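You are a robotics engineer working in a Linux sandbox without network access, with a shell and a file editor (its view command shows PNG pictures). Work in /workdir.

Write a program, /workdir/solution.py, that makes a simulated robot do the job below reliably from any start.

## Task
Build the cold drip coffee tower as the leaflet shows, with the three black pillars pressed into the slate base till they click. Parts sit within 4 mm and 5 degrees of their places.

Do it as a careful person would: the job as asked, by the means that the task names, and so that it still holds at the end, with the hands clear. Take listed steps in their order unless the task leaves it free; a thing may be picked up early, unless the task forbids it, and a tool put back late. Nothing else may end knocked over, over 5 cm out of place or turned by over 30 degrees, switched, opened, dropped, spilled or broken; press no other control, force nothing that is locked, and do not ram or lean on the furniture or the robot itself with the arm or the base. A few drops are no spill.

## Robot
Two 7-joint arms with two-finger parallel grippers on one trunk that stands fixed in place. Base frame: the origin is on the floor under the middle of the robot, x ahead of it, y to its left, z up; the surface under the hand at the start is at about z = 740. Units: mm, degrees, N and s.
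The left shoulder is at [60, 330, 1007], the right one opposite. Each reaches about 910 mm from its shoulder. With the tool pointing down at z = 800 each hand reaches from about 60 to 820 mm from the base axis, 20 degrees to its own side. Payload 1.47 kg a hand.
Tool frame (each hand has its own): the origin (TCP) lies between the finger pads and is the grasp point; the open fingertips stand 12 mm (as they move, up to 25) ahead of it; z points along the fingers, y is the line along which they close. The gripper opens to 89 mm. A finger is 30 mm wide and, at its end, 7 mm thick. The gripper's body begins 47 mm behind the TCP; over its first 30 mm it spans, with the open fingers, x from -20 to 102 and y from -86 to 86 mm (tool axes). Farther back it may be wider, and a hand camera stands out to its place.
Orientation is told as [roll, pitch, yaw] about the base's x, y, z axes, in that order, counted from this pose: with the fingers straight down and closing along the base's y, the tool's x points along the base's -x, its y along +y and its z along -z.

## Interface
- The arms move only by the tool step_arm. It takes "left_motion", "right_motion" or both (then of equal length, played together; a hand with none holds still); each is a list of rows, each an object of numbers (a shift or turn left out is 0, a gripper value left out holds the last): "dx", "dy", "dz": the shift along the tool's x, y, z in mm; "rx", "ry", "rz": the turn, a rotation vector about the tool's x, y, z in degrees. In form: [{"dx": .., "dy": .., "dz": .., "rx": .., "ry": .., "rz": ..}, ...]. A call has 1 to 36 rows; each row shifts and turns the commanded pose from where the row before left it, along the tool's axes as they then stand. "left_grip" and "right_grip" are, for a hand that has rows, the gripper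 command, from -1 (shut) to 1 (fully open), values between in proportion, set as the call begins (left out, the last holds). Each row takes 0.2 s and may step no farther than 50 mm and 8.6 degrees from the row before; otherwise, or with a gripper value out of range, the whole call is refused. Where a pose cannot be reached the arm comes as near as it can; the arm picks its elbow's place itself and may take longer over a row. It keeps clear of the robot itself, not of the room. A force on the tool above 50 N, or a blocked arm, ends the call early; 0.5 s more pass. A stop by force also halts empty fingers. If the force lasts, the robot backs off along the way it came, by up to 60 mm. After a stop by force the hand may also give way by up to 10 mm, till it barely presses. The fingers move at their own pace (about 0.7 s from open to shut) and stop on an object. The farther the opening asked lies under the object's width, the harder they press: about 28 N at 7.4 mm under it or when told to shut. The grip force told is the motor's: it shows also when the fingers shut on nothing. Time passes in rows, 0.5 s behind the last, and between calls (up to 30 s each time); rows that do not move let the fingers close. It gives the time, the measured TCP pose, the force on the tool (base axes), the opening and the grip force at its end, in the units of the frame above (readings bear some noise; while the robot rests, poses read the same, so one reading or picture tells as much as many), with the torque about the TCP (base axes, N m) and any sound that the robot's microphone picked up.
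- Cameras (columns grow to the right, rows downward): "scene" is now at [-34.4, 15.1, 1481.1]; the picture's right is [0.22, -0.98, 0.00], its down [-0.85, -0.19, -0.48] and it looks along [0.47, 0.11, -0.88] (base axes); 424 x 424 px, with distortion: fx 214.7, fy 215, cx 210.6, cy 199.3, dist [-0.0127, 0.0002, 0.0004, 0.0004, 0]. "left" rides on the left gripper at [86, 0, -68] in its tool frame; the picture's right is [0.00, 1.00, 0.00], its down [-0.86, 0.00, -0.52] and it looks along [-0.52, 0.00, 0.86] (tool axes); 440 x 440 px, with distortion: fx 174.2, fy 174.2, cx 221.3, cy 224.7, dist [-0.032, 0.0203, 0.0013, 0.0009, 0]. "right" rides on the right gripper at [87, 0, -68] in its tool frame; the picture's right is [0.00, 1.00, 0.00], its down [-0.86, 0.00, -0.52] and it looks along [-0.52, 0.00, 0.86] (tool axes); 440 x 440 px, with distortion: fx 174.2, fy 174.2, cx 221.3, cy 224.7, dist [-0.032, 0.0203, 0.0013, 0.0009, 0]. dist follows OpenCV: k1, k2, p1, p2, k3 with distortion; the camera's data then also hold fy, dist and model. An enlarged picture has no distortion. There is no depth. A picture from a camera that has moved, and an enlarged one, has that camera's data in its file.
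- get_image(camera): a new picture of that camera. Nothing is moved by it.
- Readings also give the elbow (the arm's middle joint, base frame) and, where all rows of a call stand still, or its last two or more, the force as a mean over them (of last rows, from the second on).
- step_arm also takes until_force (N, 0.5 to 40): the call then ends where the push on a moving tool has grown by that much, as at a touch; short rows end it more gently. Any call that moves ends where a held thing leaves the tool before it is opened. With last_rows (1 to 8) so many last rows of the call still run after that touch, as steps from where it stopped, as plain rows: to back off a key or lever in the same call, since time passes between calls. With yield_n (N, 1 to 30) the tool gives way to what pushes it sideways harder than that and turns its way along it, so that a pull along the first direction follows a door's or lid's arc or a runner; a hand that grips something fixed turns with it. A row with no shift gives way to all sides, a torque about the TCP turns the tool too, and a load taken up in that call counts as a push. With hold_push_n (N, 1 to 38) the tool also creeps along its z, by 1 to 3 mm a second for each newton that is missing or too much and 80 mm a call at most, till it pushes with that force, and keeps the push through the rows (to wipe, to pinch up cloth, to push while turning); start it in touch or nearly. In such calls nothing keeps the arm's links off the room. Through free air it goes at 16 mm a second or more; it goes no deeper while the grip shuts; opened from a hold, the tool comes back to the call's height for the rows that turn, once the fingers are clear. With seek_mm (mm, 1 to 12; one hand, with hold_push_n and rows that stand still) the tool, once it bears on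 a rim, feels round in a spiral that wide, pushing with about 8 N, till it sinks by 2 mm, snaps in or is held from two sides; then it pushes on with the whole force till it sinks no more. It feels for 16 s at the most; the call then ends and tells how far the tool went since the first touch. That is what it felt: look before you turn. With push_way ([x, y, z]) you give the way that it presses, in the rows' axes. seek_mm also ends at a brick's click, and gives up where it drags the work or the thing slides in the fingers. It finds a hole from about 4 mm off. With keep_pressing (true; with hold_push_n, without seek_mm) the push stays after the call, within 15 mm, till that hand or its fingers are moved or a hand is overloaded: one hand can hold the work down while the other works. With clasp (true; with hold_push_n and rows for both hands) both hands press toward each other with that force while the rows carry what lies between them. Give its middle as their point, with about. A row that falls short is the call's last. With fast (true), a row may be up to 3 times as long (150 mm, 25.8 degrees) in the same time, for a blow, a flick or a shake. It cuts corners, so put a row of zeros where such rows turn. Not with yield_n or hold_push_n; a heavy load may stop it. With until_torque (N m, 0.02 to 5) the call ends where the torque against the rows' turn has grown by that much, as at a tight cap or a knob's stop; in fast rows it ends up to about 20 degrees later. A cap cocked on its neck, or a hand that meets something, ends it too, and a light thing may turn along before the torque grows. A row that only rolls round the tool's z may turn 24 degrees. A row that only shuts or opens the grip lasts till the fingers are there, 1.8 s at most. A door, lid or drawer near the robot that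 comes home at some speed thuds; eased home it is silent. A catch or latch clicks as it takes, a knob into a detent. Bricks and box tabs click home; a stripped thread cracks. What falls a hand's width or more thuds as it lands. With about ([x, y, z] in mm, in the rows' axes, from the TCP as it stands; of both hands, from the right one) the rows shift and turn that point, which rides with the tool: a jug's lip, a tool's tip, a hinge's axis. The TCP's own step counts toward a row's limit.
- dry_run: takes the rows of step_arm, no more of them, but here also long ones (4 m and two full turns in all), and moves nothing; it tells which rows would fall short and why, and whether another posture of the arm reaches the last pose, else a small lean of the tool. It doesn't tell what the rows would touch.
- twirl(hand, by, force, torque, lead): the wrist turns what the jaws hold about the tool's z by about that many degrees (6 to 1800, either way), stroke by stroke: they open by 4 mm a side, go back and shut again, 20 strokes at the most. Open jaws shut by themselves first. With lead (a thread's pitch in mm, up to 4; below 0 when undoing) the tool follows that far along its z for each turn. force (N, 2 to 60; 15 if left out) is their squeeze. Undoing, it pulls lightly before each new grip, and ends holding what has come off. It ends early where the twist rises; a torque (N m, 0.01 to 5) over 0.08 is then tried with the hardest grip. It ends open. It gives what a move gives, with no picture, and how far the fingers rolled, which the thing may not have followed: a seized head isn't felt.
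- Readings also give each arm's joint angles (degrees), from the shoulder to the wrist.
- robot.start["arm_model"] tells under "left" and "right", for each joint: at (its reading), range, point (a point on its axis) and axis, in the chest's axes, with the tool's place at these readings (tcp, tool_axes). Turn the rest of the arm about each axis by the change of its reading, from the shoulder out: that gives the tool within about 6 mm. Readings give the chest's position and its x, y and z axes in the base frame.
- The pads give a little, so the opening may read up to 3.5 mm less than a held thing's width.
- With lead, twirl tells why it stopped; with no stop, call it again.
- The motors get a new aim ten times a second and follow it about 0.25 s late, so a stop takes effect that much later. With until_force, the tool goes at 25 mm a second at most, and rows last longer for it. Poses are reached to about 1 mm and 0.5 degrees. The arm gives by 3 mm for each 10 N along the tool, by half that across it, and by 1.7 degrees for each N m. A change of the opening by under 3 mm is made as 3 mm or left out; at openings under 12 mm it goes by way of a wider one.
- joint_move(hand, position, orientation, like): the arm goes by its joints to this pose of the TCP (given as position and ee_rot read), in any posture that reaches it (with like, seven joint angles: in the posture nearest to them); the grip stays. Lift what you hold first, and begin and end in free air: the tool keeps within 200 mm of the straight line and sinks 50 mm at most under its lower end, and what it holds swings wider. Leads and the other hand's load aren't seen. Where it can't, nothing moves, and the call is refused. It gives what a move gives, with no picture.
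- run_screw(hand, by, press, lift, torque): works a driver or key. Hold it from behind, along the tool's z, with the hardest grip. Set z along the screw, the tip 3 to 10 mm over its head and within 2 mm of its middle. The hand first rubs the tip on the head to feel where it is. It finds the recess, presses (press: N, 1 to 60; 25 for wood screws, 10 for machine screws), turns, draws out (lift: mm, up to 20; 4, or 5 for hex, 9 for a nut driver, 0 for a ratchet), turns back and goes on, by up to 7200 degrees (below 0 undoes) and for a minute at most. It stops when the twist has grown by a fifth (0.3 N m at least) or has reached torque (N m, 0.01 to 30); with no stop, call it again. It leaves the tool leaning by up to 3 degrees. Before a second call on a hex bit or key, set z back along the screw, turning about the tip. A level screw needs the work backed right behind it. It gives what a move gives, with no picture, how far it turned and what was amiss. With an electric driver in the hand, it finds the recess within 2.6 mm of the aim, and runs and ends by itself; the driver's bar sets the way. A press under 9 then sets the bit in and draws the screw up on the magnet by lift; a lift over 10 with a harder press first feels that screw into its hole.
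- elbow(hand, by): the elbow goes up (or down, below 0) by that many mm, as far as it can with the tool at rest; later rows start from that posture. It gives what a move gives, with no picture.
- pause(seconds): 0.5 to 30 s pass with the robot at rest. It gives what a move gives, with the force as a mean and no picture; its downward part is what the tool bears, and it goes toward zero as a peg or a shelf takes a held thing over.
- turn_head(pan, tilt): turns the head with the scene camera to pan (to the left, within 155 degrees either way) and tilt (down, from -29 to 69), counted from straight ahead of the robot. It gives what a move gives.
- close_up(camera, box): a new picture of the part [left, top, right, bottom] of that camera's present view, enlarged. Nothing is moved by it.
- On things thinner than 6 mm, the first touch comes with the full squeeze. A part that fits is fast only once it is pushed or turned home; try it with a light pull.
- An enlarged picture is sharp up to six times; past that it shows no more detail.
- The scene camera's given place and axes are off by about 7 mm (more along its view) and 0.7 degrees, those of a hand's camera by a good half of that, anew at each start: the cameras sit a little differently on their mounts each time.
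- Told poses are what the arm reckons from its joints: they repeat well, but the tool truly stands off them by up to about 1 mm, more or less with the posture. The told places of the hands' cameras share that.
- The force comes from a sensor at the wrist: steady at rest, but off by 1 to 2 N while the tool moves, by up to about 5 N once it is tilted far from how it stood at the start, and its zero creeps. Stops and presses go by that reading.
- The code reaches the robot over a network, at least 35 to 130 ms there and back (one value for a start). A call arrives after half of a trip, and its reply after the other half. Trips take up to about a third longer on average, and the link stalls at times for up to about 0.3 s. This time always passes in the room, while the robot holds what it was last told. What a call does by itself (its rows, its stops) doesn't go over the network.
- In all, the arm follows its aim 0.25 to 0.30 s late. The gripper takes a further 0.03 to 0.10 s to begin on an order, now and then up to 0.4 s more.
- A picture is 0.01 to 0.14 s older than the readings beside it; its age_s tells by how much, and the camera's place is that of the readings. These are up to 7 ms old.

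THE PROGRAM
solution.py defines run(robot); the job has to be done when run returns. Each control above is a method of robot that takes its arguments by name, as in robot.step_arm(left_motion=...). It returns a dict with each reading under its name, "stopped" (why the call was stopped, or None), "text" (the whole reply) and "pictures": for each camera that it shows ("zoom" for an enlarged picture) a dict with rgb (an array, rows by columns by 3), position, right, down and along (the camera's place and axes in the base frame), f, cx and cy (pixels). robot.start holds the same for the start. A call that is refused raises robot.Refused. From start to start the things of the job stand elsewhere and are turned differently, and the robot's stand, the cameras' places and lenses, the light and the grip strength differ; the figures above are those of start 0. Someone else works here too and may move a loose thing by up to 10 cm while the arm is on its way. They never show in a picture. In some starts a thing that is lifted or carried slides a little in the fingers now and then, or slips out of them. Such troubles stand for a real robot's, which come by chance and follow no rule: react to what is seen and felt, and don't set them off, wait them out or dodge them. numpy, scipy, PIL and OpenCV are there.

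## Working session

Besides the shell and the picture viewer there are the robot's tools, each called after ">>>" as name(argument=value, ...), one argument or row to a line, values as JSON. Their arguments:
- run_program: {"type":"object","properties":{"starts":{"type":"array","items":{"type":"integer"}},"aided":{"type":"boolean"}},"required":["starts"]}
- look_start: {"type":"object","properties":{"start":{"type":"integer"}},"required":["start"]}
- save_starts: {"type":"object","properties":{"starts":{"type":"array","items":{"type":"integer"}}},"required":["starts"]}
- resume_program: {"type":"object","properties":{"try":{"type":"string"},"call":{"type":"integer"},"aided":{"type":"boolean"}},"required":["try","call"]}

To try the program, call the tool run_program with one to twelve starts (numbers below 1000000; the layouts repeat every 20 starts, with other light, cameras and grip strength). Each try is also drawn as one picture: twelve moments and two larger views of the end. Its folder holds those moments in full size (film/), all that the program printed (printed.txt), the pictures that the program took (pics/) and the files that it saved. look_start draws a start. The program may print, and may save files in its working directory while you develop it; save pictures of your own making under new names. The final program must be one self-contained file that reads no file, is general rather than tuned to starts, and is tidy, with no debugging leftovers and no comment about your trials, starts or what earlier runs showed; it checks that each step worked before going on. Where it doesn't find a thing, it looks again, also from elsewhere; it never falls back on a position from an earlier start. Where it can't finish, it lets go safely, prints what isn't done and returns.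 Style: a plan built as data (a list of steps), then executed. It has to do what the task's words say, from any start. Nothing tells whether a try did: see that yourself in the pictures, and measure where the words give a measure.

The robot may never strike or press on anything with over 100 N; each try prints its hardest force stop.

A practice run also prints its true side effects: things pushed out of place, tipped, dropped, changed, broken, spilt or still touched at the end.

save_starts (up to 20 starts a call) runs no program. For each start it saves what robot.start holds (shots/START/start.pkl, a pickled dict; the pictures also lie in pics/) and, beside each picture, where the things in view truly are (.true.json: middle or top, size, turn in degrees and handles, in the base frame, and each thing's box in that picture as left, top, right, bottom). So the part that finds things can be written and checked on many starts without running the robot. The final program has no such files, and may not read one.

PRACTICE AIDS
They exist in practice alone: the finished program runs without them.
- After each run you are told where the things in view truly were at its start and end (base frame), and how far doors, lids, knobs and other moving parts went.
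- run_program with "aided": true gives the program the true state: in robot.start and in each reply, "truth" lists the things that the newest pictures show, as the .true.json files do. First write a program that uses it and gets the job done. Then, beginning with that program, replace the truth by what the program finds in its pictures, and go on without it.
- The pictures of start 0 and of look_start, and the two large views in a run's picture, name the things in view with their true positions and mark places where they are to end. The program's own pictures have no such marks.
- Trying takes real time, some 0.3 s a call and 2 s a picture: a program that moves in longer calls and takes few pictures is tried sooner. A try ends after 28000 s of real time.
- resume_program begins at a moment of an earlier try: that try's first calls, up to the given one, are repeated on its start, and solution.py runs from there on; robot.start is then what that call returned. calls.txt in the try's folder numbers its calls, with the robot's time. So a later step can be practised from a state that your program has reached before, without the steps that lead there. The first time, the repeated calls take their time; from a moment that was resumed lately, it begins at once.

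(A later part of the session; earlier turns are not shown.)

```bash
cd /workdir && sed -n 1040,1330p solution.py
```

```text
# ---------------------------------------------------------------- getting about

MARGIN = 18.0


class Mover:
    """Takes the hands about without touching anything, and to where their cameras see what is wanted."""

    def __init__(self, robot):
        self.arms = [Arm(robot, "left"), Arm(robot, "right")]
        self.scene = Scene()

    def other(self, arm):
        return self.arms[1 - self.arms.index(arm)]

    def arms_for(self, point):
        """Both arms, first the one on whose side of the base the point lies."""
        return sorted(self.arms, key=lambda arm: arm.inward * (point[1] - self.scene.base.pose[1, 3]))

    def lifts(self, arm, poses):
        """How far each pose has to rise for the hand and its load to be clear of everything."""
        return lift_needed(apply(poses, arm.skin()), self.scene.besides(arm.load), MARGIN)

    def above(self, arm, pose):
        return raised(pose, self.lifts(arm, pose[None])[0])

    def travel(self, arm, goal):
        """Goes over whatever lies between, and ends as near over the goal as is clear."""
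        goal = self.above(arm, goal)
        way = arm.straight_way(goal)
        heights = way[:, 2, 3] + self.lifts(arm, way)
        index = np.arange(len(way))
        slopes = np.linspace(-16, 16, 33)[:, None, None]
        way[:, 2, 3] = (heights + slopes * (index[:, None] - index)).max(2).min(0)
        if distance(way[0], arm.aim) > 3:
            arm.go(way[0], pace=15)
        arm.go(*way[1:], pace=22 if arm.load else 30)
        if distance(way[-1], goal) > 3:
            arm.go(goal, pace=15)

    def park(self, arm):
        """Takes an arm out of the other's way, over the near outer corner of the board on its side."""
        pose = arm.facing_out(self.scene.board_of(arm).point(340) - (140, arm.inward * 130, 0), 5)
        if distance(arm.aim, pose) > 5:
            self.travel(arm, pose)
            if abs(arm.joints[2]) > 12:
                arm.swing_to(pose)

    def stand_off(self, arm, point, away, twist):
        """Takes the hand to where its camera has the point in the free part of its picture, if it can get there."""
        seen_at = apply(arm.camera.mount, away * unit(np.array([0, -0.25, 1])))
        poses = np.array([arm.facing_out(point, lean) @ turn(z=twist * arm.inward) @ shift(*-seen_at)
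                          for lean in range(0, 50, 5)])
        poses[:, 2, 3] += self.lifts(arm, poses)
        rays = unit(point - apply(poses, arm.camera.mount[:3, 3]))
        costs = arm.postures(poses)[2] + 25 * length(rays[:, :2]) ** 2
        if np.isinf(costs.min()):
            return False
        self.park(self.other(arm))
        self.travel(arm, poses[costs.argmin()])
        return True

    def views(self, arm, point, outline, standpoints):
        """Pictures of what lies inside an outline, for each distance and twist of the hand."""
        return [arm.camera.look(outline) for away, twist in standpoints if self.stand_off(arm, point, away, twist)]

    def overview(self, ahead, inward):
        """A wide picture from each hand, high over the table."""
        for arm in self.arms:
            arm.go(raised(arm.aim, max(TABLE + 370 - arm.aim[2, 3], 1)))
        for arm in self.arms[::-1]:
            arm.swing_to(arm.facing_out(arm.shoulder * (1, 1, 0) + (ahead, arm.inward * inward, TABLE + 370), 25))
        return [arm.camera.look_at(self.scene.table) for arm in self.arms]

    def survey(self, ahead, inward, twist):
        """Finds everything on the table, and how the cameras sit on the hands."""
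        scene = self.scene
        scene.find_furniture(self.overview(ahead, inward))
        for arm in self.arms:
            self.park(arm)
        for arm in self.arms[::-1]:
            board, base = scene.board_of(arm), scene.base
            outline = apply(board.pose, BOARD.outline(60, 1, inset=-30)[0])
            kit = self.views(arm, board.point(30), outline, ((440, twist), (400, twist + 70)))
            outline = apply(base.pose, BASE.solids[0].outline(12, 1, inset=-15)[0])
            scene.calibrate(self.views(arm, base.point(24), outline, ((260, 100), (330, 0), (200, 0), (260, -100))))
            scene.find_kit(board, kit)

    def look_round(self):
        for standpoint in ((400, 0, 0), (320, 100, -40), (470, 60, 35)):
            try:
                return self.survey(*standpoint)
            except Failure as failure:
                print(f"Looking again: {failure}.")
                trouble = failure
        raise trouble

    def scan(self, thing, centre, span, away, twist, hints=()):
        """Looks round a point from two sides for where a thing may be."""
        outline = centre + circle(0, span + max(thing.kind.radius, thing.kind.height / 2)).outline(0, 1)[0]
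        views = self.views(self.arms_for(centre)[0], centre, outline, ((away, twist), (away - 30, twist + 80)))
        return self.scene.sightings(thing, views, centre, span, hints) if views else []

    def look_for(self, thing):
        """Looks round a thing's last place, then farther off, and each time closely where it seems to be."""
        last = np.array([*thing.middle[:2], TABLE + 30])
        for (x, y), twist in product(((0, 0), (0, 220), (0, -220), (180, 0), (-180, 0)), (-30, -80)):
            hints = [match.pose for match in self.scan(thing, last + (x, y, 0), 130, 380, twist)[:3]]
            places = [Thing(thing.kind, pose).middle for pose in hints]
            for place in places[:1] + [place for place in places[1:] if length(place - places[0]) > 40][:1]:
                for match in self.scan(thing, place, 36, 240, twist, hints)[:1]:
                    if match.share > SURE and match.share + match.colour / 2 > 0.62:
                        thing.pose = match.pose
                        return self.scene.bring_to_rest(thing)
        raise Gone(f"the {thing.kind.name} is nowhere to be seen")


# ---------------------------------------------------------------- building

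LEANS = (0, 12, 22, 32, 42)
SPINS = range(0, 360, 10)
SIDE_GRASPS = (*product((-120, -105, -90, -75, 90, 105, 120), (0, 12)), (-60, 15), (75, 15))
MAKESHIFTS = (*product((-120, -105, -90, -75, -60, 60, 75, 90, 105, 120), (14,)), (-90, 2), (90, 2))
SIDE_STEPS = ((0, 0), (1.8, 0), (-0.9, 1.6), (-0.9, -1.6))
PLAY = 0.7
MOST_FAILURES = 7


class Builder(Mover):
    """Carries out steps. `lost` holds the things that have to be looked for, `begun` the part last reached for."""

    def __init__(self, robot):
        super().__init__(robot)
        self.refused, self.chance = robot.Refused, np.random.default_rng(0)
        self.tower, self.lost, self.begun, self.failures = self.scene.tower, [], None, 0

    def carriers(self, step):
        return [self.tower[below] for below in step.onto] or [self.scene.base]

    def seat(self, step):
        """The pose that the step's part is to have, from the places at which it meets its carriers.
        It uses some of the fit's play to come nearer to its spot on the base, so that errors do not add up."""
        points = np.array([apply(carrier.pose @ shift(z=step.depth), step.seat) for carrier in self.carriers(step)])
        pose = shift(*points.mean(0) - (0, 0, step.depth))
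        if len(points) > 1:
            spots, found = np.array(PILLAR_SPOTS) @ (1, 1j), points[:, :2] @ (1, 1j)
            yaw = np.angle(np.vdot(spots - spots.mean(), found - found.mean()), deg=True)
            pose = pose @ turn(z=yaw) @ shift(-spots.mean().real, -spots.mean().imag)
        off = (apply(self.scene.base.pose, (*step.spot, 24)) - pose[:3, 3])[:2]
        return shift(*unit(off) * min(length(off) / 3, PLAY)) @ pose

    def misplacement(self, step, thing):
        """How far the part is from its seat at its foot, at its top, or at a pillar's hole."""
        points = [(0, 0, 0), (0, 0, thing.kind.height)] if thing.kind.round else [(*spot, 0) for spot in PILLAR_SPOTS]
        return length(apply(thing.pose, points) - apply(self.seat(step), points)).max()

    def confirm(self, arm, things):
        """Measures the things from where the hand is; those that are not there count as lost."""
        missing = self.scene.measure(arm, things)
        if any(thing in self.tower.values() for thing in missing):
            self.lost.append(self.scene.base)
        fast = [thing for step, thing in self.tower.items() if step.click]
        self.lost += [thing for thing in missing if thing not in fast]
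        if missing:
            raise Failure(f"the {missing[0].kind.name} is not where it was")

    # -- choosing a grasp

    def costs(self, arm, thing, poses, grasps, left_out=()):
        """How awkward it is to have the hand at the part, and to come down to it, for each pose and grasp.
        After failures chance plays a part, so that the same thing is not tried over and over."""
        tools, opening = poses @ grasps, jaw_opening(thing.kind, grasps[0])
        points, body = apply(tools, hand_skin(opening)), apply(tools @ inverse(grasps), thing.kind.skin)
        room = clearance(points, self.scene.besides(thing, *left_out), 20)
        hovers = tools.copy()
        both = np.concatenate([points, body - (0, 0, SLIDE)], 1)
        hovers[:, 2, 3] += np.maximum(lift_needed(both, self.scene.besides(thing), MARGIN), 60)
        strain = np.maximum(arm.postures(tools)[2], arm.postures(hovers)[2])
        costs = strain + ((20 - room) / 5) ** 2 + self.failures * self.chance.random(len(tools))
        drift = np.abs(tools[:, 2, 1]) * (body[..., 2].max(1) - points[..., 2].min(1))
        between_fingers = drift < (opening - jaw_width(thing.kind, grasps[0])) / 2 - 3
        return np.where((room > 0) & between_fingers & (tools[:, 2, 2] < -0.6), costs, np.inf)

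    def best_spin(self, arm, step, thing, grasp):
        """The cost of the easiest way that the part may be turned in its seat, and that turn."""
        turns = np.array([turn(z=spin) for spin in (SPINS if thing.kind.round else (0,))])
        costs = self.costs(arm, thing, self.seat(step) @ turns, grasp[None], self.carriers(step))
        return costs.min(), turns[costs.argmin()]

    def placing_cost(self, arm, step, thing, grasp):
        return self.best_spin(arm, step, thing, grasp)[0] + ((180 - tilt(grasp)) / 16) ** 2

    def grasps(self, arm, step, thing):
        """Ways to take the part, with their costs. One that has fallen over is taken from the side."""
        kind = thing.kind
        for lean, spins, higher in product(LEANS, [SPINS] if kind.round else [(0,), (180,)], (0, 0.28)):
            grasps = np.array([grasp_pose(kind, spin, lean, higher * kind.overlap) for spin in spins])
            costs = self.costs(arm, thing, thing.pose, grasps) + 100 * higher
            if np.isfinite(costs.min()):
                yield costs.min() + self.placing_cost(arm, step, thing, grasps[costs.argmin()]), grasps[costs.argmin()]
        for lean, lower in SIDE_GRASPS if thing.fallen else ():
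            cost, grasp = self.best_side_grasp(arm, thing, lean, max(kind.grip[2] - 23 - lower, 2), 14)
            yield cost + lower / 4, grasp

    def makeshifts(self, arm, step, thing):
        """Ways to get some hold of a fallen part: anywhere along its body, and if need be by the very fingertips."""
        if not thing.fallen:
            return
        body = [solid for solid in step.kind.solids if solid.radius > step.kind.radius - 1]
        heights = np.linspace(body[0].low + 4, body[-1].high - 4, 6)
        for (lean, reach), height in product(MAKESHIFTS, heights):
            cost, grasp = self.best_side_grasp(arm, thing, lean, height, reach)
            yield cost + (14 - reach) / 2 + abs(height - heights.mean()) / 10, grasp

    def best_side_grasp(self, arm, thing, lean, height, reach):
        downward = bearing(-np.sign(lean) * thing.pose[2, :3])
        grasps = np.array([side_grasp(thing.kind, downward + roll, lean, height, reach) for roll in range(-18, 19, 3)])
        costs = self.costs(arm, thing, thing.pose, grasps) + 10 * (1 + (thing.pose @ grasps)[:, 2, 2])
        whim = 2 * self.failures * self.chance.random()
        return costs.min() + ((abs(lean) - 90) / 15) ** 2 + whim, grasps[costs.argmin()]

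    def choose(self, step):
        """The part, arm and grasp with which the step is easiest. A part that has been begun with goes first."""
        loose = [part for part in self.scene.parts if part.kind is step.kind and part not in self.tower.values()]
        for ways in (self.grasps, self.makeshifts):
            options = []
            for thing in loose:
                for arm in self.arms_for(thing.middle):
                    found = [(cost + 100 * (thing is not self.begun), thing, arm, grasp)
                             for cost, grasp in ways(arm, step, thing) if np.isfinite(cost)]
                    options += found
                    if found:
                        break
            if options:
                return min(options, key=lambda option: option[0])[1:]
        self.lost.append(loose[0])
        if loose[0].fallen:
            self.shove(loose[0])
        raise Failure(f"no hand can bring the {step.kind.name} to its place")

    # -- taking

    def hover(self, arm, thing, grasp, pose):
        opening = jaw_opening(thing.kind, grasp)
        if abs(arm.opening - opening) > 2:
            arm.grip(opening)
        self.travel(arm, pose)

    def close_on(self, arm, thing, grasp, start=None):
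        """Goes to a part from a start, or else from straight above, and shuts the fingers."""
        tool, opening = thing.pose @ grasp, arm.opening
        arm.go(raised(tool, arm.gap(tool)) if start is None else start, pace=8)
        arm.go(tool, pace=5, until_force=6)
        arm.settle(tool, (0, 0, 15))
        off = inverse(arm.pose) @ tool
        arm.grip(0)
        if abs(arm.opening - jaw_width(thing.kind, grasp)) > 4:
            arm.grip(opening)
            raise Failure(f"the fingers missed the {thing.kind.name}")
        arm.load, arm.hold = thing, shift(off[0, 3], 0, off[2, 3]) @ inverse(grasp)
        arm.gripped, arm.source = arm.opening, arm.pose

    def strokes(self, thing):
        """Ways on which shut fingers push a fallen part lengthwise, with their costs: the more room, the better."""
        others, skin = self.scene.besides(thing, self.scene.table), apply(thing.pose, thing.kind.skin)
        for end, veer, far in product((thing.point(0), thing.point(thing.kind.height)), (-10, 0, 10), (50, 70, 90)):
            frame = shift(*end[:2], thing.middle[2]) @ turn(z=bearing(thing.middle - end) + veer)
            way, body = frame @ [shift(x=along) for along in np.linspace(0, far, 7)], apply(inverse(frame), skin)
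            pushed = apply(way, body)
            if clearance(pushed, others).min() < -4:
                continue
            gain = 2 * clearance(pushed[-1][:, None], others, 30).mean() + (way[-1] - frame)[0, 3] / 10
            for (aside, up), spin, roll in product(((0, -2), (-5, -2), (5, -2), (0, 4)), (0, 180), range(-48, 49, 8)):
                tip = shift(body[:, 0].min() - 20, aside, up) @ turn(x=roll) @ tool_turn(spin, 0)
                tools = way @ tip @ shift(z=-fingertip(0))
                room = clearance(apply(tools, hand_skin(0)), others, 8).min()
                if room > 0.5:
                    yield (8 - room) ** 2 / 3 + abs(aside) + up + abs(veer) / 3 - gain, tools

    def shove(self, thing):
        """Pushes a fallen part out of a spot where the fingers cannot get round it."""
        options = [(cost + arm.postures(np.vstack([tools[::6], raised(tools[::6], 120)]))[2].max(), arm, tools)
                   for cost, tools in self.strokes(thing) for arm in self.arms]
        cost, arm, tools = min(options, key=lambda option: option[0], default=(np.inf, None, None))
        if np.isfinite(cost):
            self.park(self.other(arm))
            arm.grip(0)
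            self.travel(arm, tools[0])
            arm.go(tools[0], pace=5, until_force=6)
```

```bash
cd /workdir && sed -n 1330,1630p solution.py
```

```text
            arm.go(tools[0], pace=5, until_force=6)
            arm.move(tools[-1], pace=3, until_force=4)

    def draw_out(self, arm):
        """Takes the load outward till it is no longer under a part of the tower."""
        body, pose = apply(arm.hold, arm.load.kind.skin), arm.aim
        overhead = [part for part in self.tower.values() if part.pose[2, 3] > apply(pose, body)[:, 2].max()]
        outward = unit((arm.load.middle - self.scene.base.point(0)) * (1, 1, 0))
        while clearance(apply(pose[None], body), overhead)[0] < 8:
            pose = shift(*4 * outward) @ pose
        if distance(pose, arm.aim) > 0:
            arm.go(pose, pace=4, until_force=6)

    def fetch(self, step):
        """Picks up a part for the step, and returns the arm that holds it."""
        thing, arm, grasp = self.choose(step)
        self.begun = thing
        self.park(self.other(arm))
        tops = [carrier.point(carrier.kind.height) for carrier in self.carriers(step)]
        if len(tops) > 1 and self.stand_off(arm, np.mean(tops, 0), 210, 0):
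            self.confirm(arm, self.carriers(step))
        self.hover(arm, thing, grasp, raised(thing.pose @ grasp, 50))
        self.confirm(arm, [thing])
        self.scene.bring_to_rest(thing)
        try:
            self.close_on(arm, thing, grasp)
        except Failure:
            self.lost.append(thing)
            raise
        arm.go(raised(arm.aim, 28), pace=4, until_force=10)
        height = thing.middle[2]
        self.scene.measure_load(arm)
        if height - thing.middle[2] > 3 + thing.kind.overlap / 8:
            self.set_down(arm)
            raise Failure(f"the {thing.kind.name} has slid in the fingers")
        self.draw_out(arm)
        return arm

    def meeting(self, giver, step):
        """Where a hand best holds out its load, with the top toward the other hand, and that hand's grasp."""
        taker, thing, given = self.other(giver), giver.load, inverse(giver.hold)
        lean = min(LEANS, key=lambda lean: self.placing_cost(taker, step, thing, grasp_pose(thing.kind, 0, lean)))
        grasps = np.array([grasp_pose(thing.kind, spin, lean) for spin in SPINS[::3]])
        room = np.minimum(room_between_hands(thing.kind, given, grasps), 8)
        slanted = np.array([shift(380, 0, TABLE + 350) @ turn(x=slant * taker.inward) for slant in (20, 35, 50, 65)])
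        poses = turned(slanted, SPINS[::2])
        costs = np.where(room > 1, (8 - room) ** 2, np.inf)
        for arm, tools in ((giver, poses[:, None] @ given), (taker, poses[:, None] @ grasps)):
            strain = arm.postures(tools.reshape(-1, 4, 4))[2].reshape(len(poses), -1)
            costs = costs + np.where(tools[..., 1, 2] * arm.inward > 0.3, strain, np.inf)
        if np.isinf(costs.min()):
            self.lay_aside(giver)
            raise Failure(f"the {thing.kind.name} has to be taken another way")
        pose, grasp = np.unravel_index(costs.argmin(), costs.shape)
        return poses[pose] @ given, grasps[grasp]

    def hand_over(self, giver, step):
        """Passes a part that is held from the side to the other hand, which takes it from its top."""
        taker, thing = self.other(giver), giver.load
        offer, grasp = self.meeting(giver, step)
        self.park(taker)
        self.travel(giver, shift(*offer[:3, 3]) @ tool_turn(heading_of(offer), 0))
        self.travel(giver, offer)
        self.scene.measure_load(giver)
        start = thing.pose @ raised(grasp, thing.kind.overlap + 20)
        self.hover(taker, thing, grasp, start)
        self.close_on(taker, thing, grasp, start)
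        taker.source = taker.facing_out(raised(giver.source, thing.kind.grip[2])[:3, 3], 180 - tilt(grasp))
        giver.release()
        giver.go(giver.aim @ shift(z=-100), pace=10)
        return taker

    # -- placing

    def put(self, arm, step):
        """Carries the load to its seat, looks at both, and sets it in."""
        self.park(self.other(arm))
        cost, spin = self.best_spin(arm, step, arm.load, inverse(arm.hold))
        if np.isinf(cost):
            self.put_back(arm)
            raise Failure(f"the {step.name} cannot be brought to its place as it is held")

        def seated():
            return self.seat(step) @ spin @ inverse(arm.hold)

        aside = shift(*-50 * unit(seated()[:3, 0] * (1, 1, 0)))
        self.travel(arm, aside @ raised(seated(), step.depth + 30))
        self.confirm(arm, self.carriers(step))
        self.scene.measure_load(arm)
        self.travel(arm, seated())
        for x, y in SIDE_STEPS:
            over = shift(x, y, step.depth + 3) @ seated()
            arm.go(over, pace=5, until_force=6)
            arm.settle(over, arm.foot)
            if (self.press_home if step.click else self.lower)(arm, seated()):
                return
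            arm.go(raised(arm.aim, over[2, 3] + 3 - arm.aim[2, 3]), pace=4)
            self.scene.measure_load(arm)
        raise Failure(f"the {step.name} does not go into its place")

    def lower(self, arm, seated):
        """Goes down till the load bears, and leans on it a little. Tells whether it has gone in."""
        while True:
            arm.move(raised(arm.aim, -arm.gap(seated) - 4), pace=1.2, until_force=3.5)
            touch = arm.gap(seated)
            if touch > 2.5:
                arm.move(raised(arm.aim, -3), pace=1.5)
            if arm.gap(seated) <= 2.5 or arm.gap(seated) > touch - 1.5:
                return arm.gap(seated) <= 2.5

    def press_home(self, arm, seated):
        """Finds the hole under the load, and presses it in. Tells whether it has clicked."""
        arm.clicked, free = False, arm.force[2]
        arm.move(raised(arm.aim, -arm.gap(seated)), pace=1.2, until_force=3.5)
        arm.push(seated, free + 8)
        if arm.gap(seated) > 9:
            arm.move(arm.pose, pace=6)
            arm.seek()
        if arm.gap(seated) < 9.5:
            arm.push(seated, free + 45)
        arm.move(raised(arm.pose, -1), pace=6)
        return arm.clicked

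    def let_go(self, arm, carriers=()):
        """Opens the fingers, just high enough for them to clear the load's carriers, and backs off."""
        opened = hand_skin(jaw_opening(arm.load.kind, arm.hold))
        rise = lift_needed(apply(arm.pose[None], opened), carriers, 2)[0]
        thing, resting = arm.load, arm.load.pose
        if rise > 0:
            arm.go(raised(arm.aim, rise), pace=3)
        arm.release()
        thing.pose = resting
        arm.go(self.above(arm, raised(arm.aim, 30)), pace=6)

    def set_down(self, arm):
        """Lowers the load from over the place that it was taken from, and lets go."""
        arm.move(raised(arm.source, -30), pace=3, until_force=4)
        self.let_go(arm)

    def put_back(self, arm):
        self.travel(arm, arm.source)
        self.set_down(arm)

    def lay_aside(self, arm):
        """Sets the load down as it lay, but on a spot with more room round it, well within the table's edge."""
        scene, thing, grasp = self.scene, arm.load, inverse(arm.hold)
        places = grid(shift(*scene.base.pose[:2, 3]), (200, 200), 25)
        places[:, 2, 3] = scene.ground(places[:, :3, 3], thing)
        places = places[(places[:, 2, 3] < TABLE + 10) & (places[:, 0, 3] > scene.board_of(arm).pose[0, 3] - 100)]
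        lay = arm.source @ arm.hold
        skin = apply(lay, thing.kind.skin)
        poses = turned(places, SPINS[::3]) @ shift(*-skin.mean(0)[:2], -skin[:, 2].min()) @ lay
        crowding = sum(30 - 30 * clearance(apply(raised(poses, up), thing.kind.skin), scene.besides(thing), up) / up
                       for up in (15.0, 40.0, 100.0))
        best = np.argsort(crowding + arm.postures(poses @ grasp)[2])[:150]
        costs = crowding[best] + self.costs(arm, thing, poses[best], grasp[None])
        if np.isfinite(costs.min()):
            arm.source = poses[best[costs.argmin()]] @ grasp
        self.put_back(arm)
        self.lost.append(thing)

    def straighten(self, arm, step, pillar):
        """A pillar can click in askew; then it is taken again and set upright."""
        grasp = inverse(arm.hold)
        for _ in range(3):
            self.confirm(arm, [self.scene.base])
            self.confirm(arm, [pillar])
            if self.misplacement(step, pillar) < 2:
                return
            self.close_on(arm, pillar, grasp)
            wanted = self.seat(step) @ turn(z=bearing(pillar.pose[:3, 0])) @ inverse(arm.hold)
            wanted = raised(wanted, arm.gap(wanted))
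            arm.move(wanted, pace=1)
            arm.move(arm.correction(wanted), pace=1)
            self.let_go(arm)

    # -- one step after the other

    def carry_out(self, step):
        arm = next((arm for arm in self.arms if arm.load), None)
        if arm and arm.load.kind is not step.kind:
            return self.put_back(arm)
        arm = arm or self.fetch(step)
        if is_sideways(arm.hold):
            arm = self.hand_over(arm, step)
        thing = arm.load
        self.put(arm, step)
        if step.click:
            self.tower[step] = thing
        self.let_go(arm, self.carriers(step))
        if step.click:
            return self.straighten(arm, step, thing)
        self.confirm(arm, [thing])
        if self.misplacement(step, thing) > 4:
            raise Failure(f"the {step.name} does not sit right")
        self.tower[step] = thing

    def back_off(self):
        """Lets go of the tower and takes the hands up. A load that has left the fingers counts as lost."""
        for arm in self.arms:
            arm.rest()
            if arm.load in self.tower.values():
                arm.release()
            elif arm.load and arm.opening < 5:
                self.lost.append(arm.load)
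                arm.release()
            elif arm.load:
                self.scene.measure_load(arm)
            lift = self.lifts(arm, arm.aim[None])[0]
            if lift > 2:
                arm.go(raised(arm.aim, lift), pace=5, until_force=10)

    def find_lost(self):
        """Looks for the lost things. The tower goes with its base; a part that has left the tower is put in anew."""
        while self.lost:
            thing, before = self.lost[0], self.lost[0].pose
            self.look_for(thing)
            self.lost.pop(0)
            if thing is self.scene.base:
                for part in self.tower.values():
                    part.pose = thing.pose @ inverse(before) @ part.pose
            elif distance(thing.pose, before) > 10:
                for step in [step for step, part in self.tower.items() if part is thing]:
                    del self.tower[step]

    def undone(self, plan):
        return [step for step in plan if step not in self.tower]

    def build(self, plan):
        """Carries out the first step that is not done, till none is left or one has failed too often."""
        most_done = 0
        while self.undone(plan):
            try:
                if self.failures:
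                    self.back_off()
                    self.find_lost()
                self.carry_out(self.undone(plan)[0])
                if len(self.tower) > most_done:
                    most_done, self.failures = len(self.tower), 0
            except (Failure, self.refused) as failure:
                self.failures += 1
                if self.failures > MOST_FAILURES or isinstance(failure, Gone):
                    raise
                print(f"Trying again: {failure}.")

    def withdraw(self):
        """Sets down whatever is still held, and takes both hands away."""
        self.back_off()
        for arm in sorted(self.arms, key=lambda arm: not arm.load):
            if arm.load:
                self.put_back(arm)
            self.park(arm)


# ---------------------------------------------------------------- the plan, in the leaflet's order

@dataclass(frozen=True, eq=False)
class Step:
    """A part goes `depth` deep into its `seat`, given in the frame of the parts that it goes `onto`, or of the base."""
    name: str
    kind: Kind
    onto: tuple
    seat: tuple
    depth: float
    click: bool = False

    @property
    def spot(self):
        """Where the part belongs on the base, seen from above."""
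        return self.onto[0].spot if len(self.onto) == 1 else self.seat[:2]


ORDINALS = ("first", "second", "third")
PLAN = [
    Step("beaker", BEAKER, (), (0, 0, 24), 6),
    *(black := [Step(f"{ordinal} black pillar", BLACK_PILLAR, (), (*spot, 12), 12, click=True)
                for ordinal, spot in zip(ORDINALS, PILLAR_SPOTS)]),
    lower_deck := Step("lower deck", DECK, black, (0, 0, 107), 23),
    cup := Step("grounds cup", CUP, [lower_deck], (0, 0, -12), 22),
    Step("drip screen", SCREEN, [cup], (0, 0, 50), 17),
    *(brass := [Step(f"{ordinal} brass pillar", BRASS_PILLAR, [below], (0, 0, 117), 13)
                for ordinal, below in zip(ORDINALS, black)]),
    upper_deck := Step("upper deck", DECK, brass, (0, 0, 85), 14),
    tank := Step("water tank", TANK, [upper_deck], (0, 0, -24), 9),
    Step("lid", LID, [tank], (0, 0, 89), 7),
]


def run(robot):
    builder = Builder(robot)
    try:
        builder.look_round()
        builder.build(PLAN)
    except (Failure, robot.Refused) as failure:
        print(f"Gave up: {failure}. Not done: {', '.join(step.name for step in builder.undone(PLAN))}.")
    try:
        if builder.scene.base:
            builder.withdraw()
    except (Failure, robot.Refused) as failure:
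        print(f"The hands could not be taken clear: {failure}.")
```

```bash
cd /workdir
cp solution.py tmp/solution_026.py; cp -r src tmp/src_026; cat runs/026_start2053/printed.txt; echo; grep -n "" runs/026_start2053/calls.txt | sed -n 215,330p | cut -c1-230
```

```text
Trying again: the brass pillar has slipped.
Trying again: the brass pillar has slipped.
Gave up: the brass pillar is nowhere to be seen. Not done: second brass pillar, third brass pillar, upper deck, water tank, lid.

215:215 484.1 s step_arm
216:216 487.8 s step_arm
217:217 487.8 s close_up
218:218 488.5 s close_up
219:219 491.0 s step_arm
220:220 493.0 s step_arm
221:221 494.0 s step_arm
222:222 499.1 s step_arm
223:223 500.3 s step_arm
224:224 501.3 s step_arm
225:225 503.3 s step_arm
226:226 503.4 s close_up
227:227 516.0 s step_arm
228:228 519.6 s step_arm
229:229 519.7 s close_up
230:230 521.0 s step_arm
231:231 525.0 s step_arm
232:232 526.0 s step_arm
233:233 527.1 s step_arm
234:234 529.5 s step_arm
235:235 529.6 s close_up
236:236 534.1 s step_arm
237:237 535.9 s step_arm
238:238 537.4 s pause
239:239 539.0 s pause
240:240 540.2 s step_arm
241:241 544.2 s step_arm
242:242 546.5 s step_arm
243:243 546.5 s close_up
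244:244 549.7 s step_arm
245:245 549.8 s close_up
246:246 579.4 s step_arm
247:247 579.5 s close_up
248:248 582.6 s step_arm
249:249 582.7 s close_up
250:250 614.4 s step_arm
251:251 614.5 s close_up
252:252 615.8 s step_arm
253:253 619.8 s step_arm
254:254 621.0 s step_arm
255:255 623.4 s step_arm
256:256 623.4 s close_up
257:257 628.7 s step_arm
258:258 631.5 s step_arm
259:259 631.6 s close_up
260:260 632.3 s close_up
261:261 637.2 s step_arm
262:262 639.2 s step_arm
263:263 640.2 s step_arm
264:264 641.2 s step_arm
265:265 642.2 s step_arm
266:266 646.4 s step_arm
267:267 647.6 s step_arm
268:268 651.2 s step_arm
269:269 651.2 s close_up
270:270 661.2 s step_arm
271:271 661.2 s close_up
272:272 662.5 s step_arm
273:273 666.5 s step_arm
274:274 667.5 s step_arm
275:275 668.5 s step_arm
276:276 669.5 s step_arm
277:277 670.7 s step_arm
278:278 673.1 s step_arm
279:279 673.1 s close_up
280:280 677.4 s step_arm
281:281 680.1 s step_arm
282:282 681.7 s pause
283:283 683.3 s pause
284:284 684.5 s step_arm
285:285 688.5 s step_arm
286:286 689.9 s step_arm
287:287 690.0 s close_up
288:288 693.1 s step_arm
289:289 693.1 s close_up
290:290 720.4 s step_arm
291:291 721.5 s joint_move
292:292 725.0 s step_arm
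293:293 725.1 s close_up
294:294 728.2 s step_arm
295:295 728.3 s close_up
296:296 748.8 s step_arm
297:297 751.5 s step_arm
298:298 751.5 s close_up
299:299 754.6 s step_arm
300:300 754.7 s close_up
301:301 774.8 s step_arm
302:302 774.9 s close_up
303:303 778.0 s step_arm
304:304 778.1 s close_up
305:305 804.9 s step_arm
306:306 809.2 s step_arm
307:307 810.4 s step_arm
308:308 810.5 s close_up
309:309 813.6 s step_arm
310:310 813.7 s close_up
311:311 830.8 s step_arm
312:312 830.9 s close_up
313:313 834.0 s step_arm
314:314 834.1 s close_up
315:315 861.0 s step_arm
316:316 861.0 s close_up
317:317 864.2 s step_arm
318:318 864.2 s close_up
319:319 882.7 s step_arm
320:320 882.8 s close_up
321:321 885.9 s step_arm
322:322 886.0 s close_up
323:323 905.8 s step_arm
324:324 905.9 s close_up
325:325 909.0 s step_arm
326:326 909.1 s close_up
327:327 937.3 s step_arm
328:328 937.4 s close_up
329:329 940.5 s step_arm
330:330 940.5 s close_up
```

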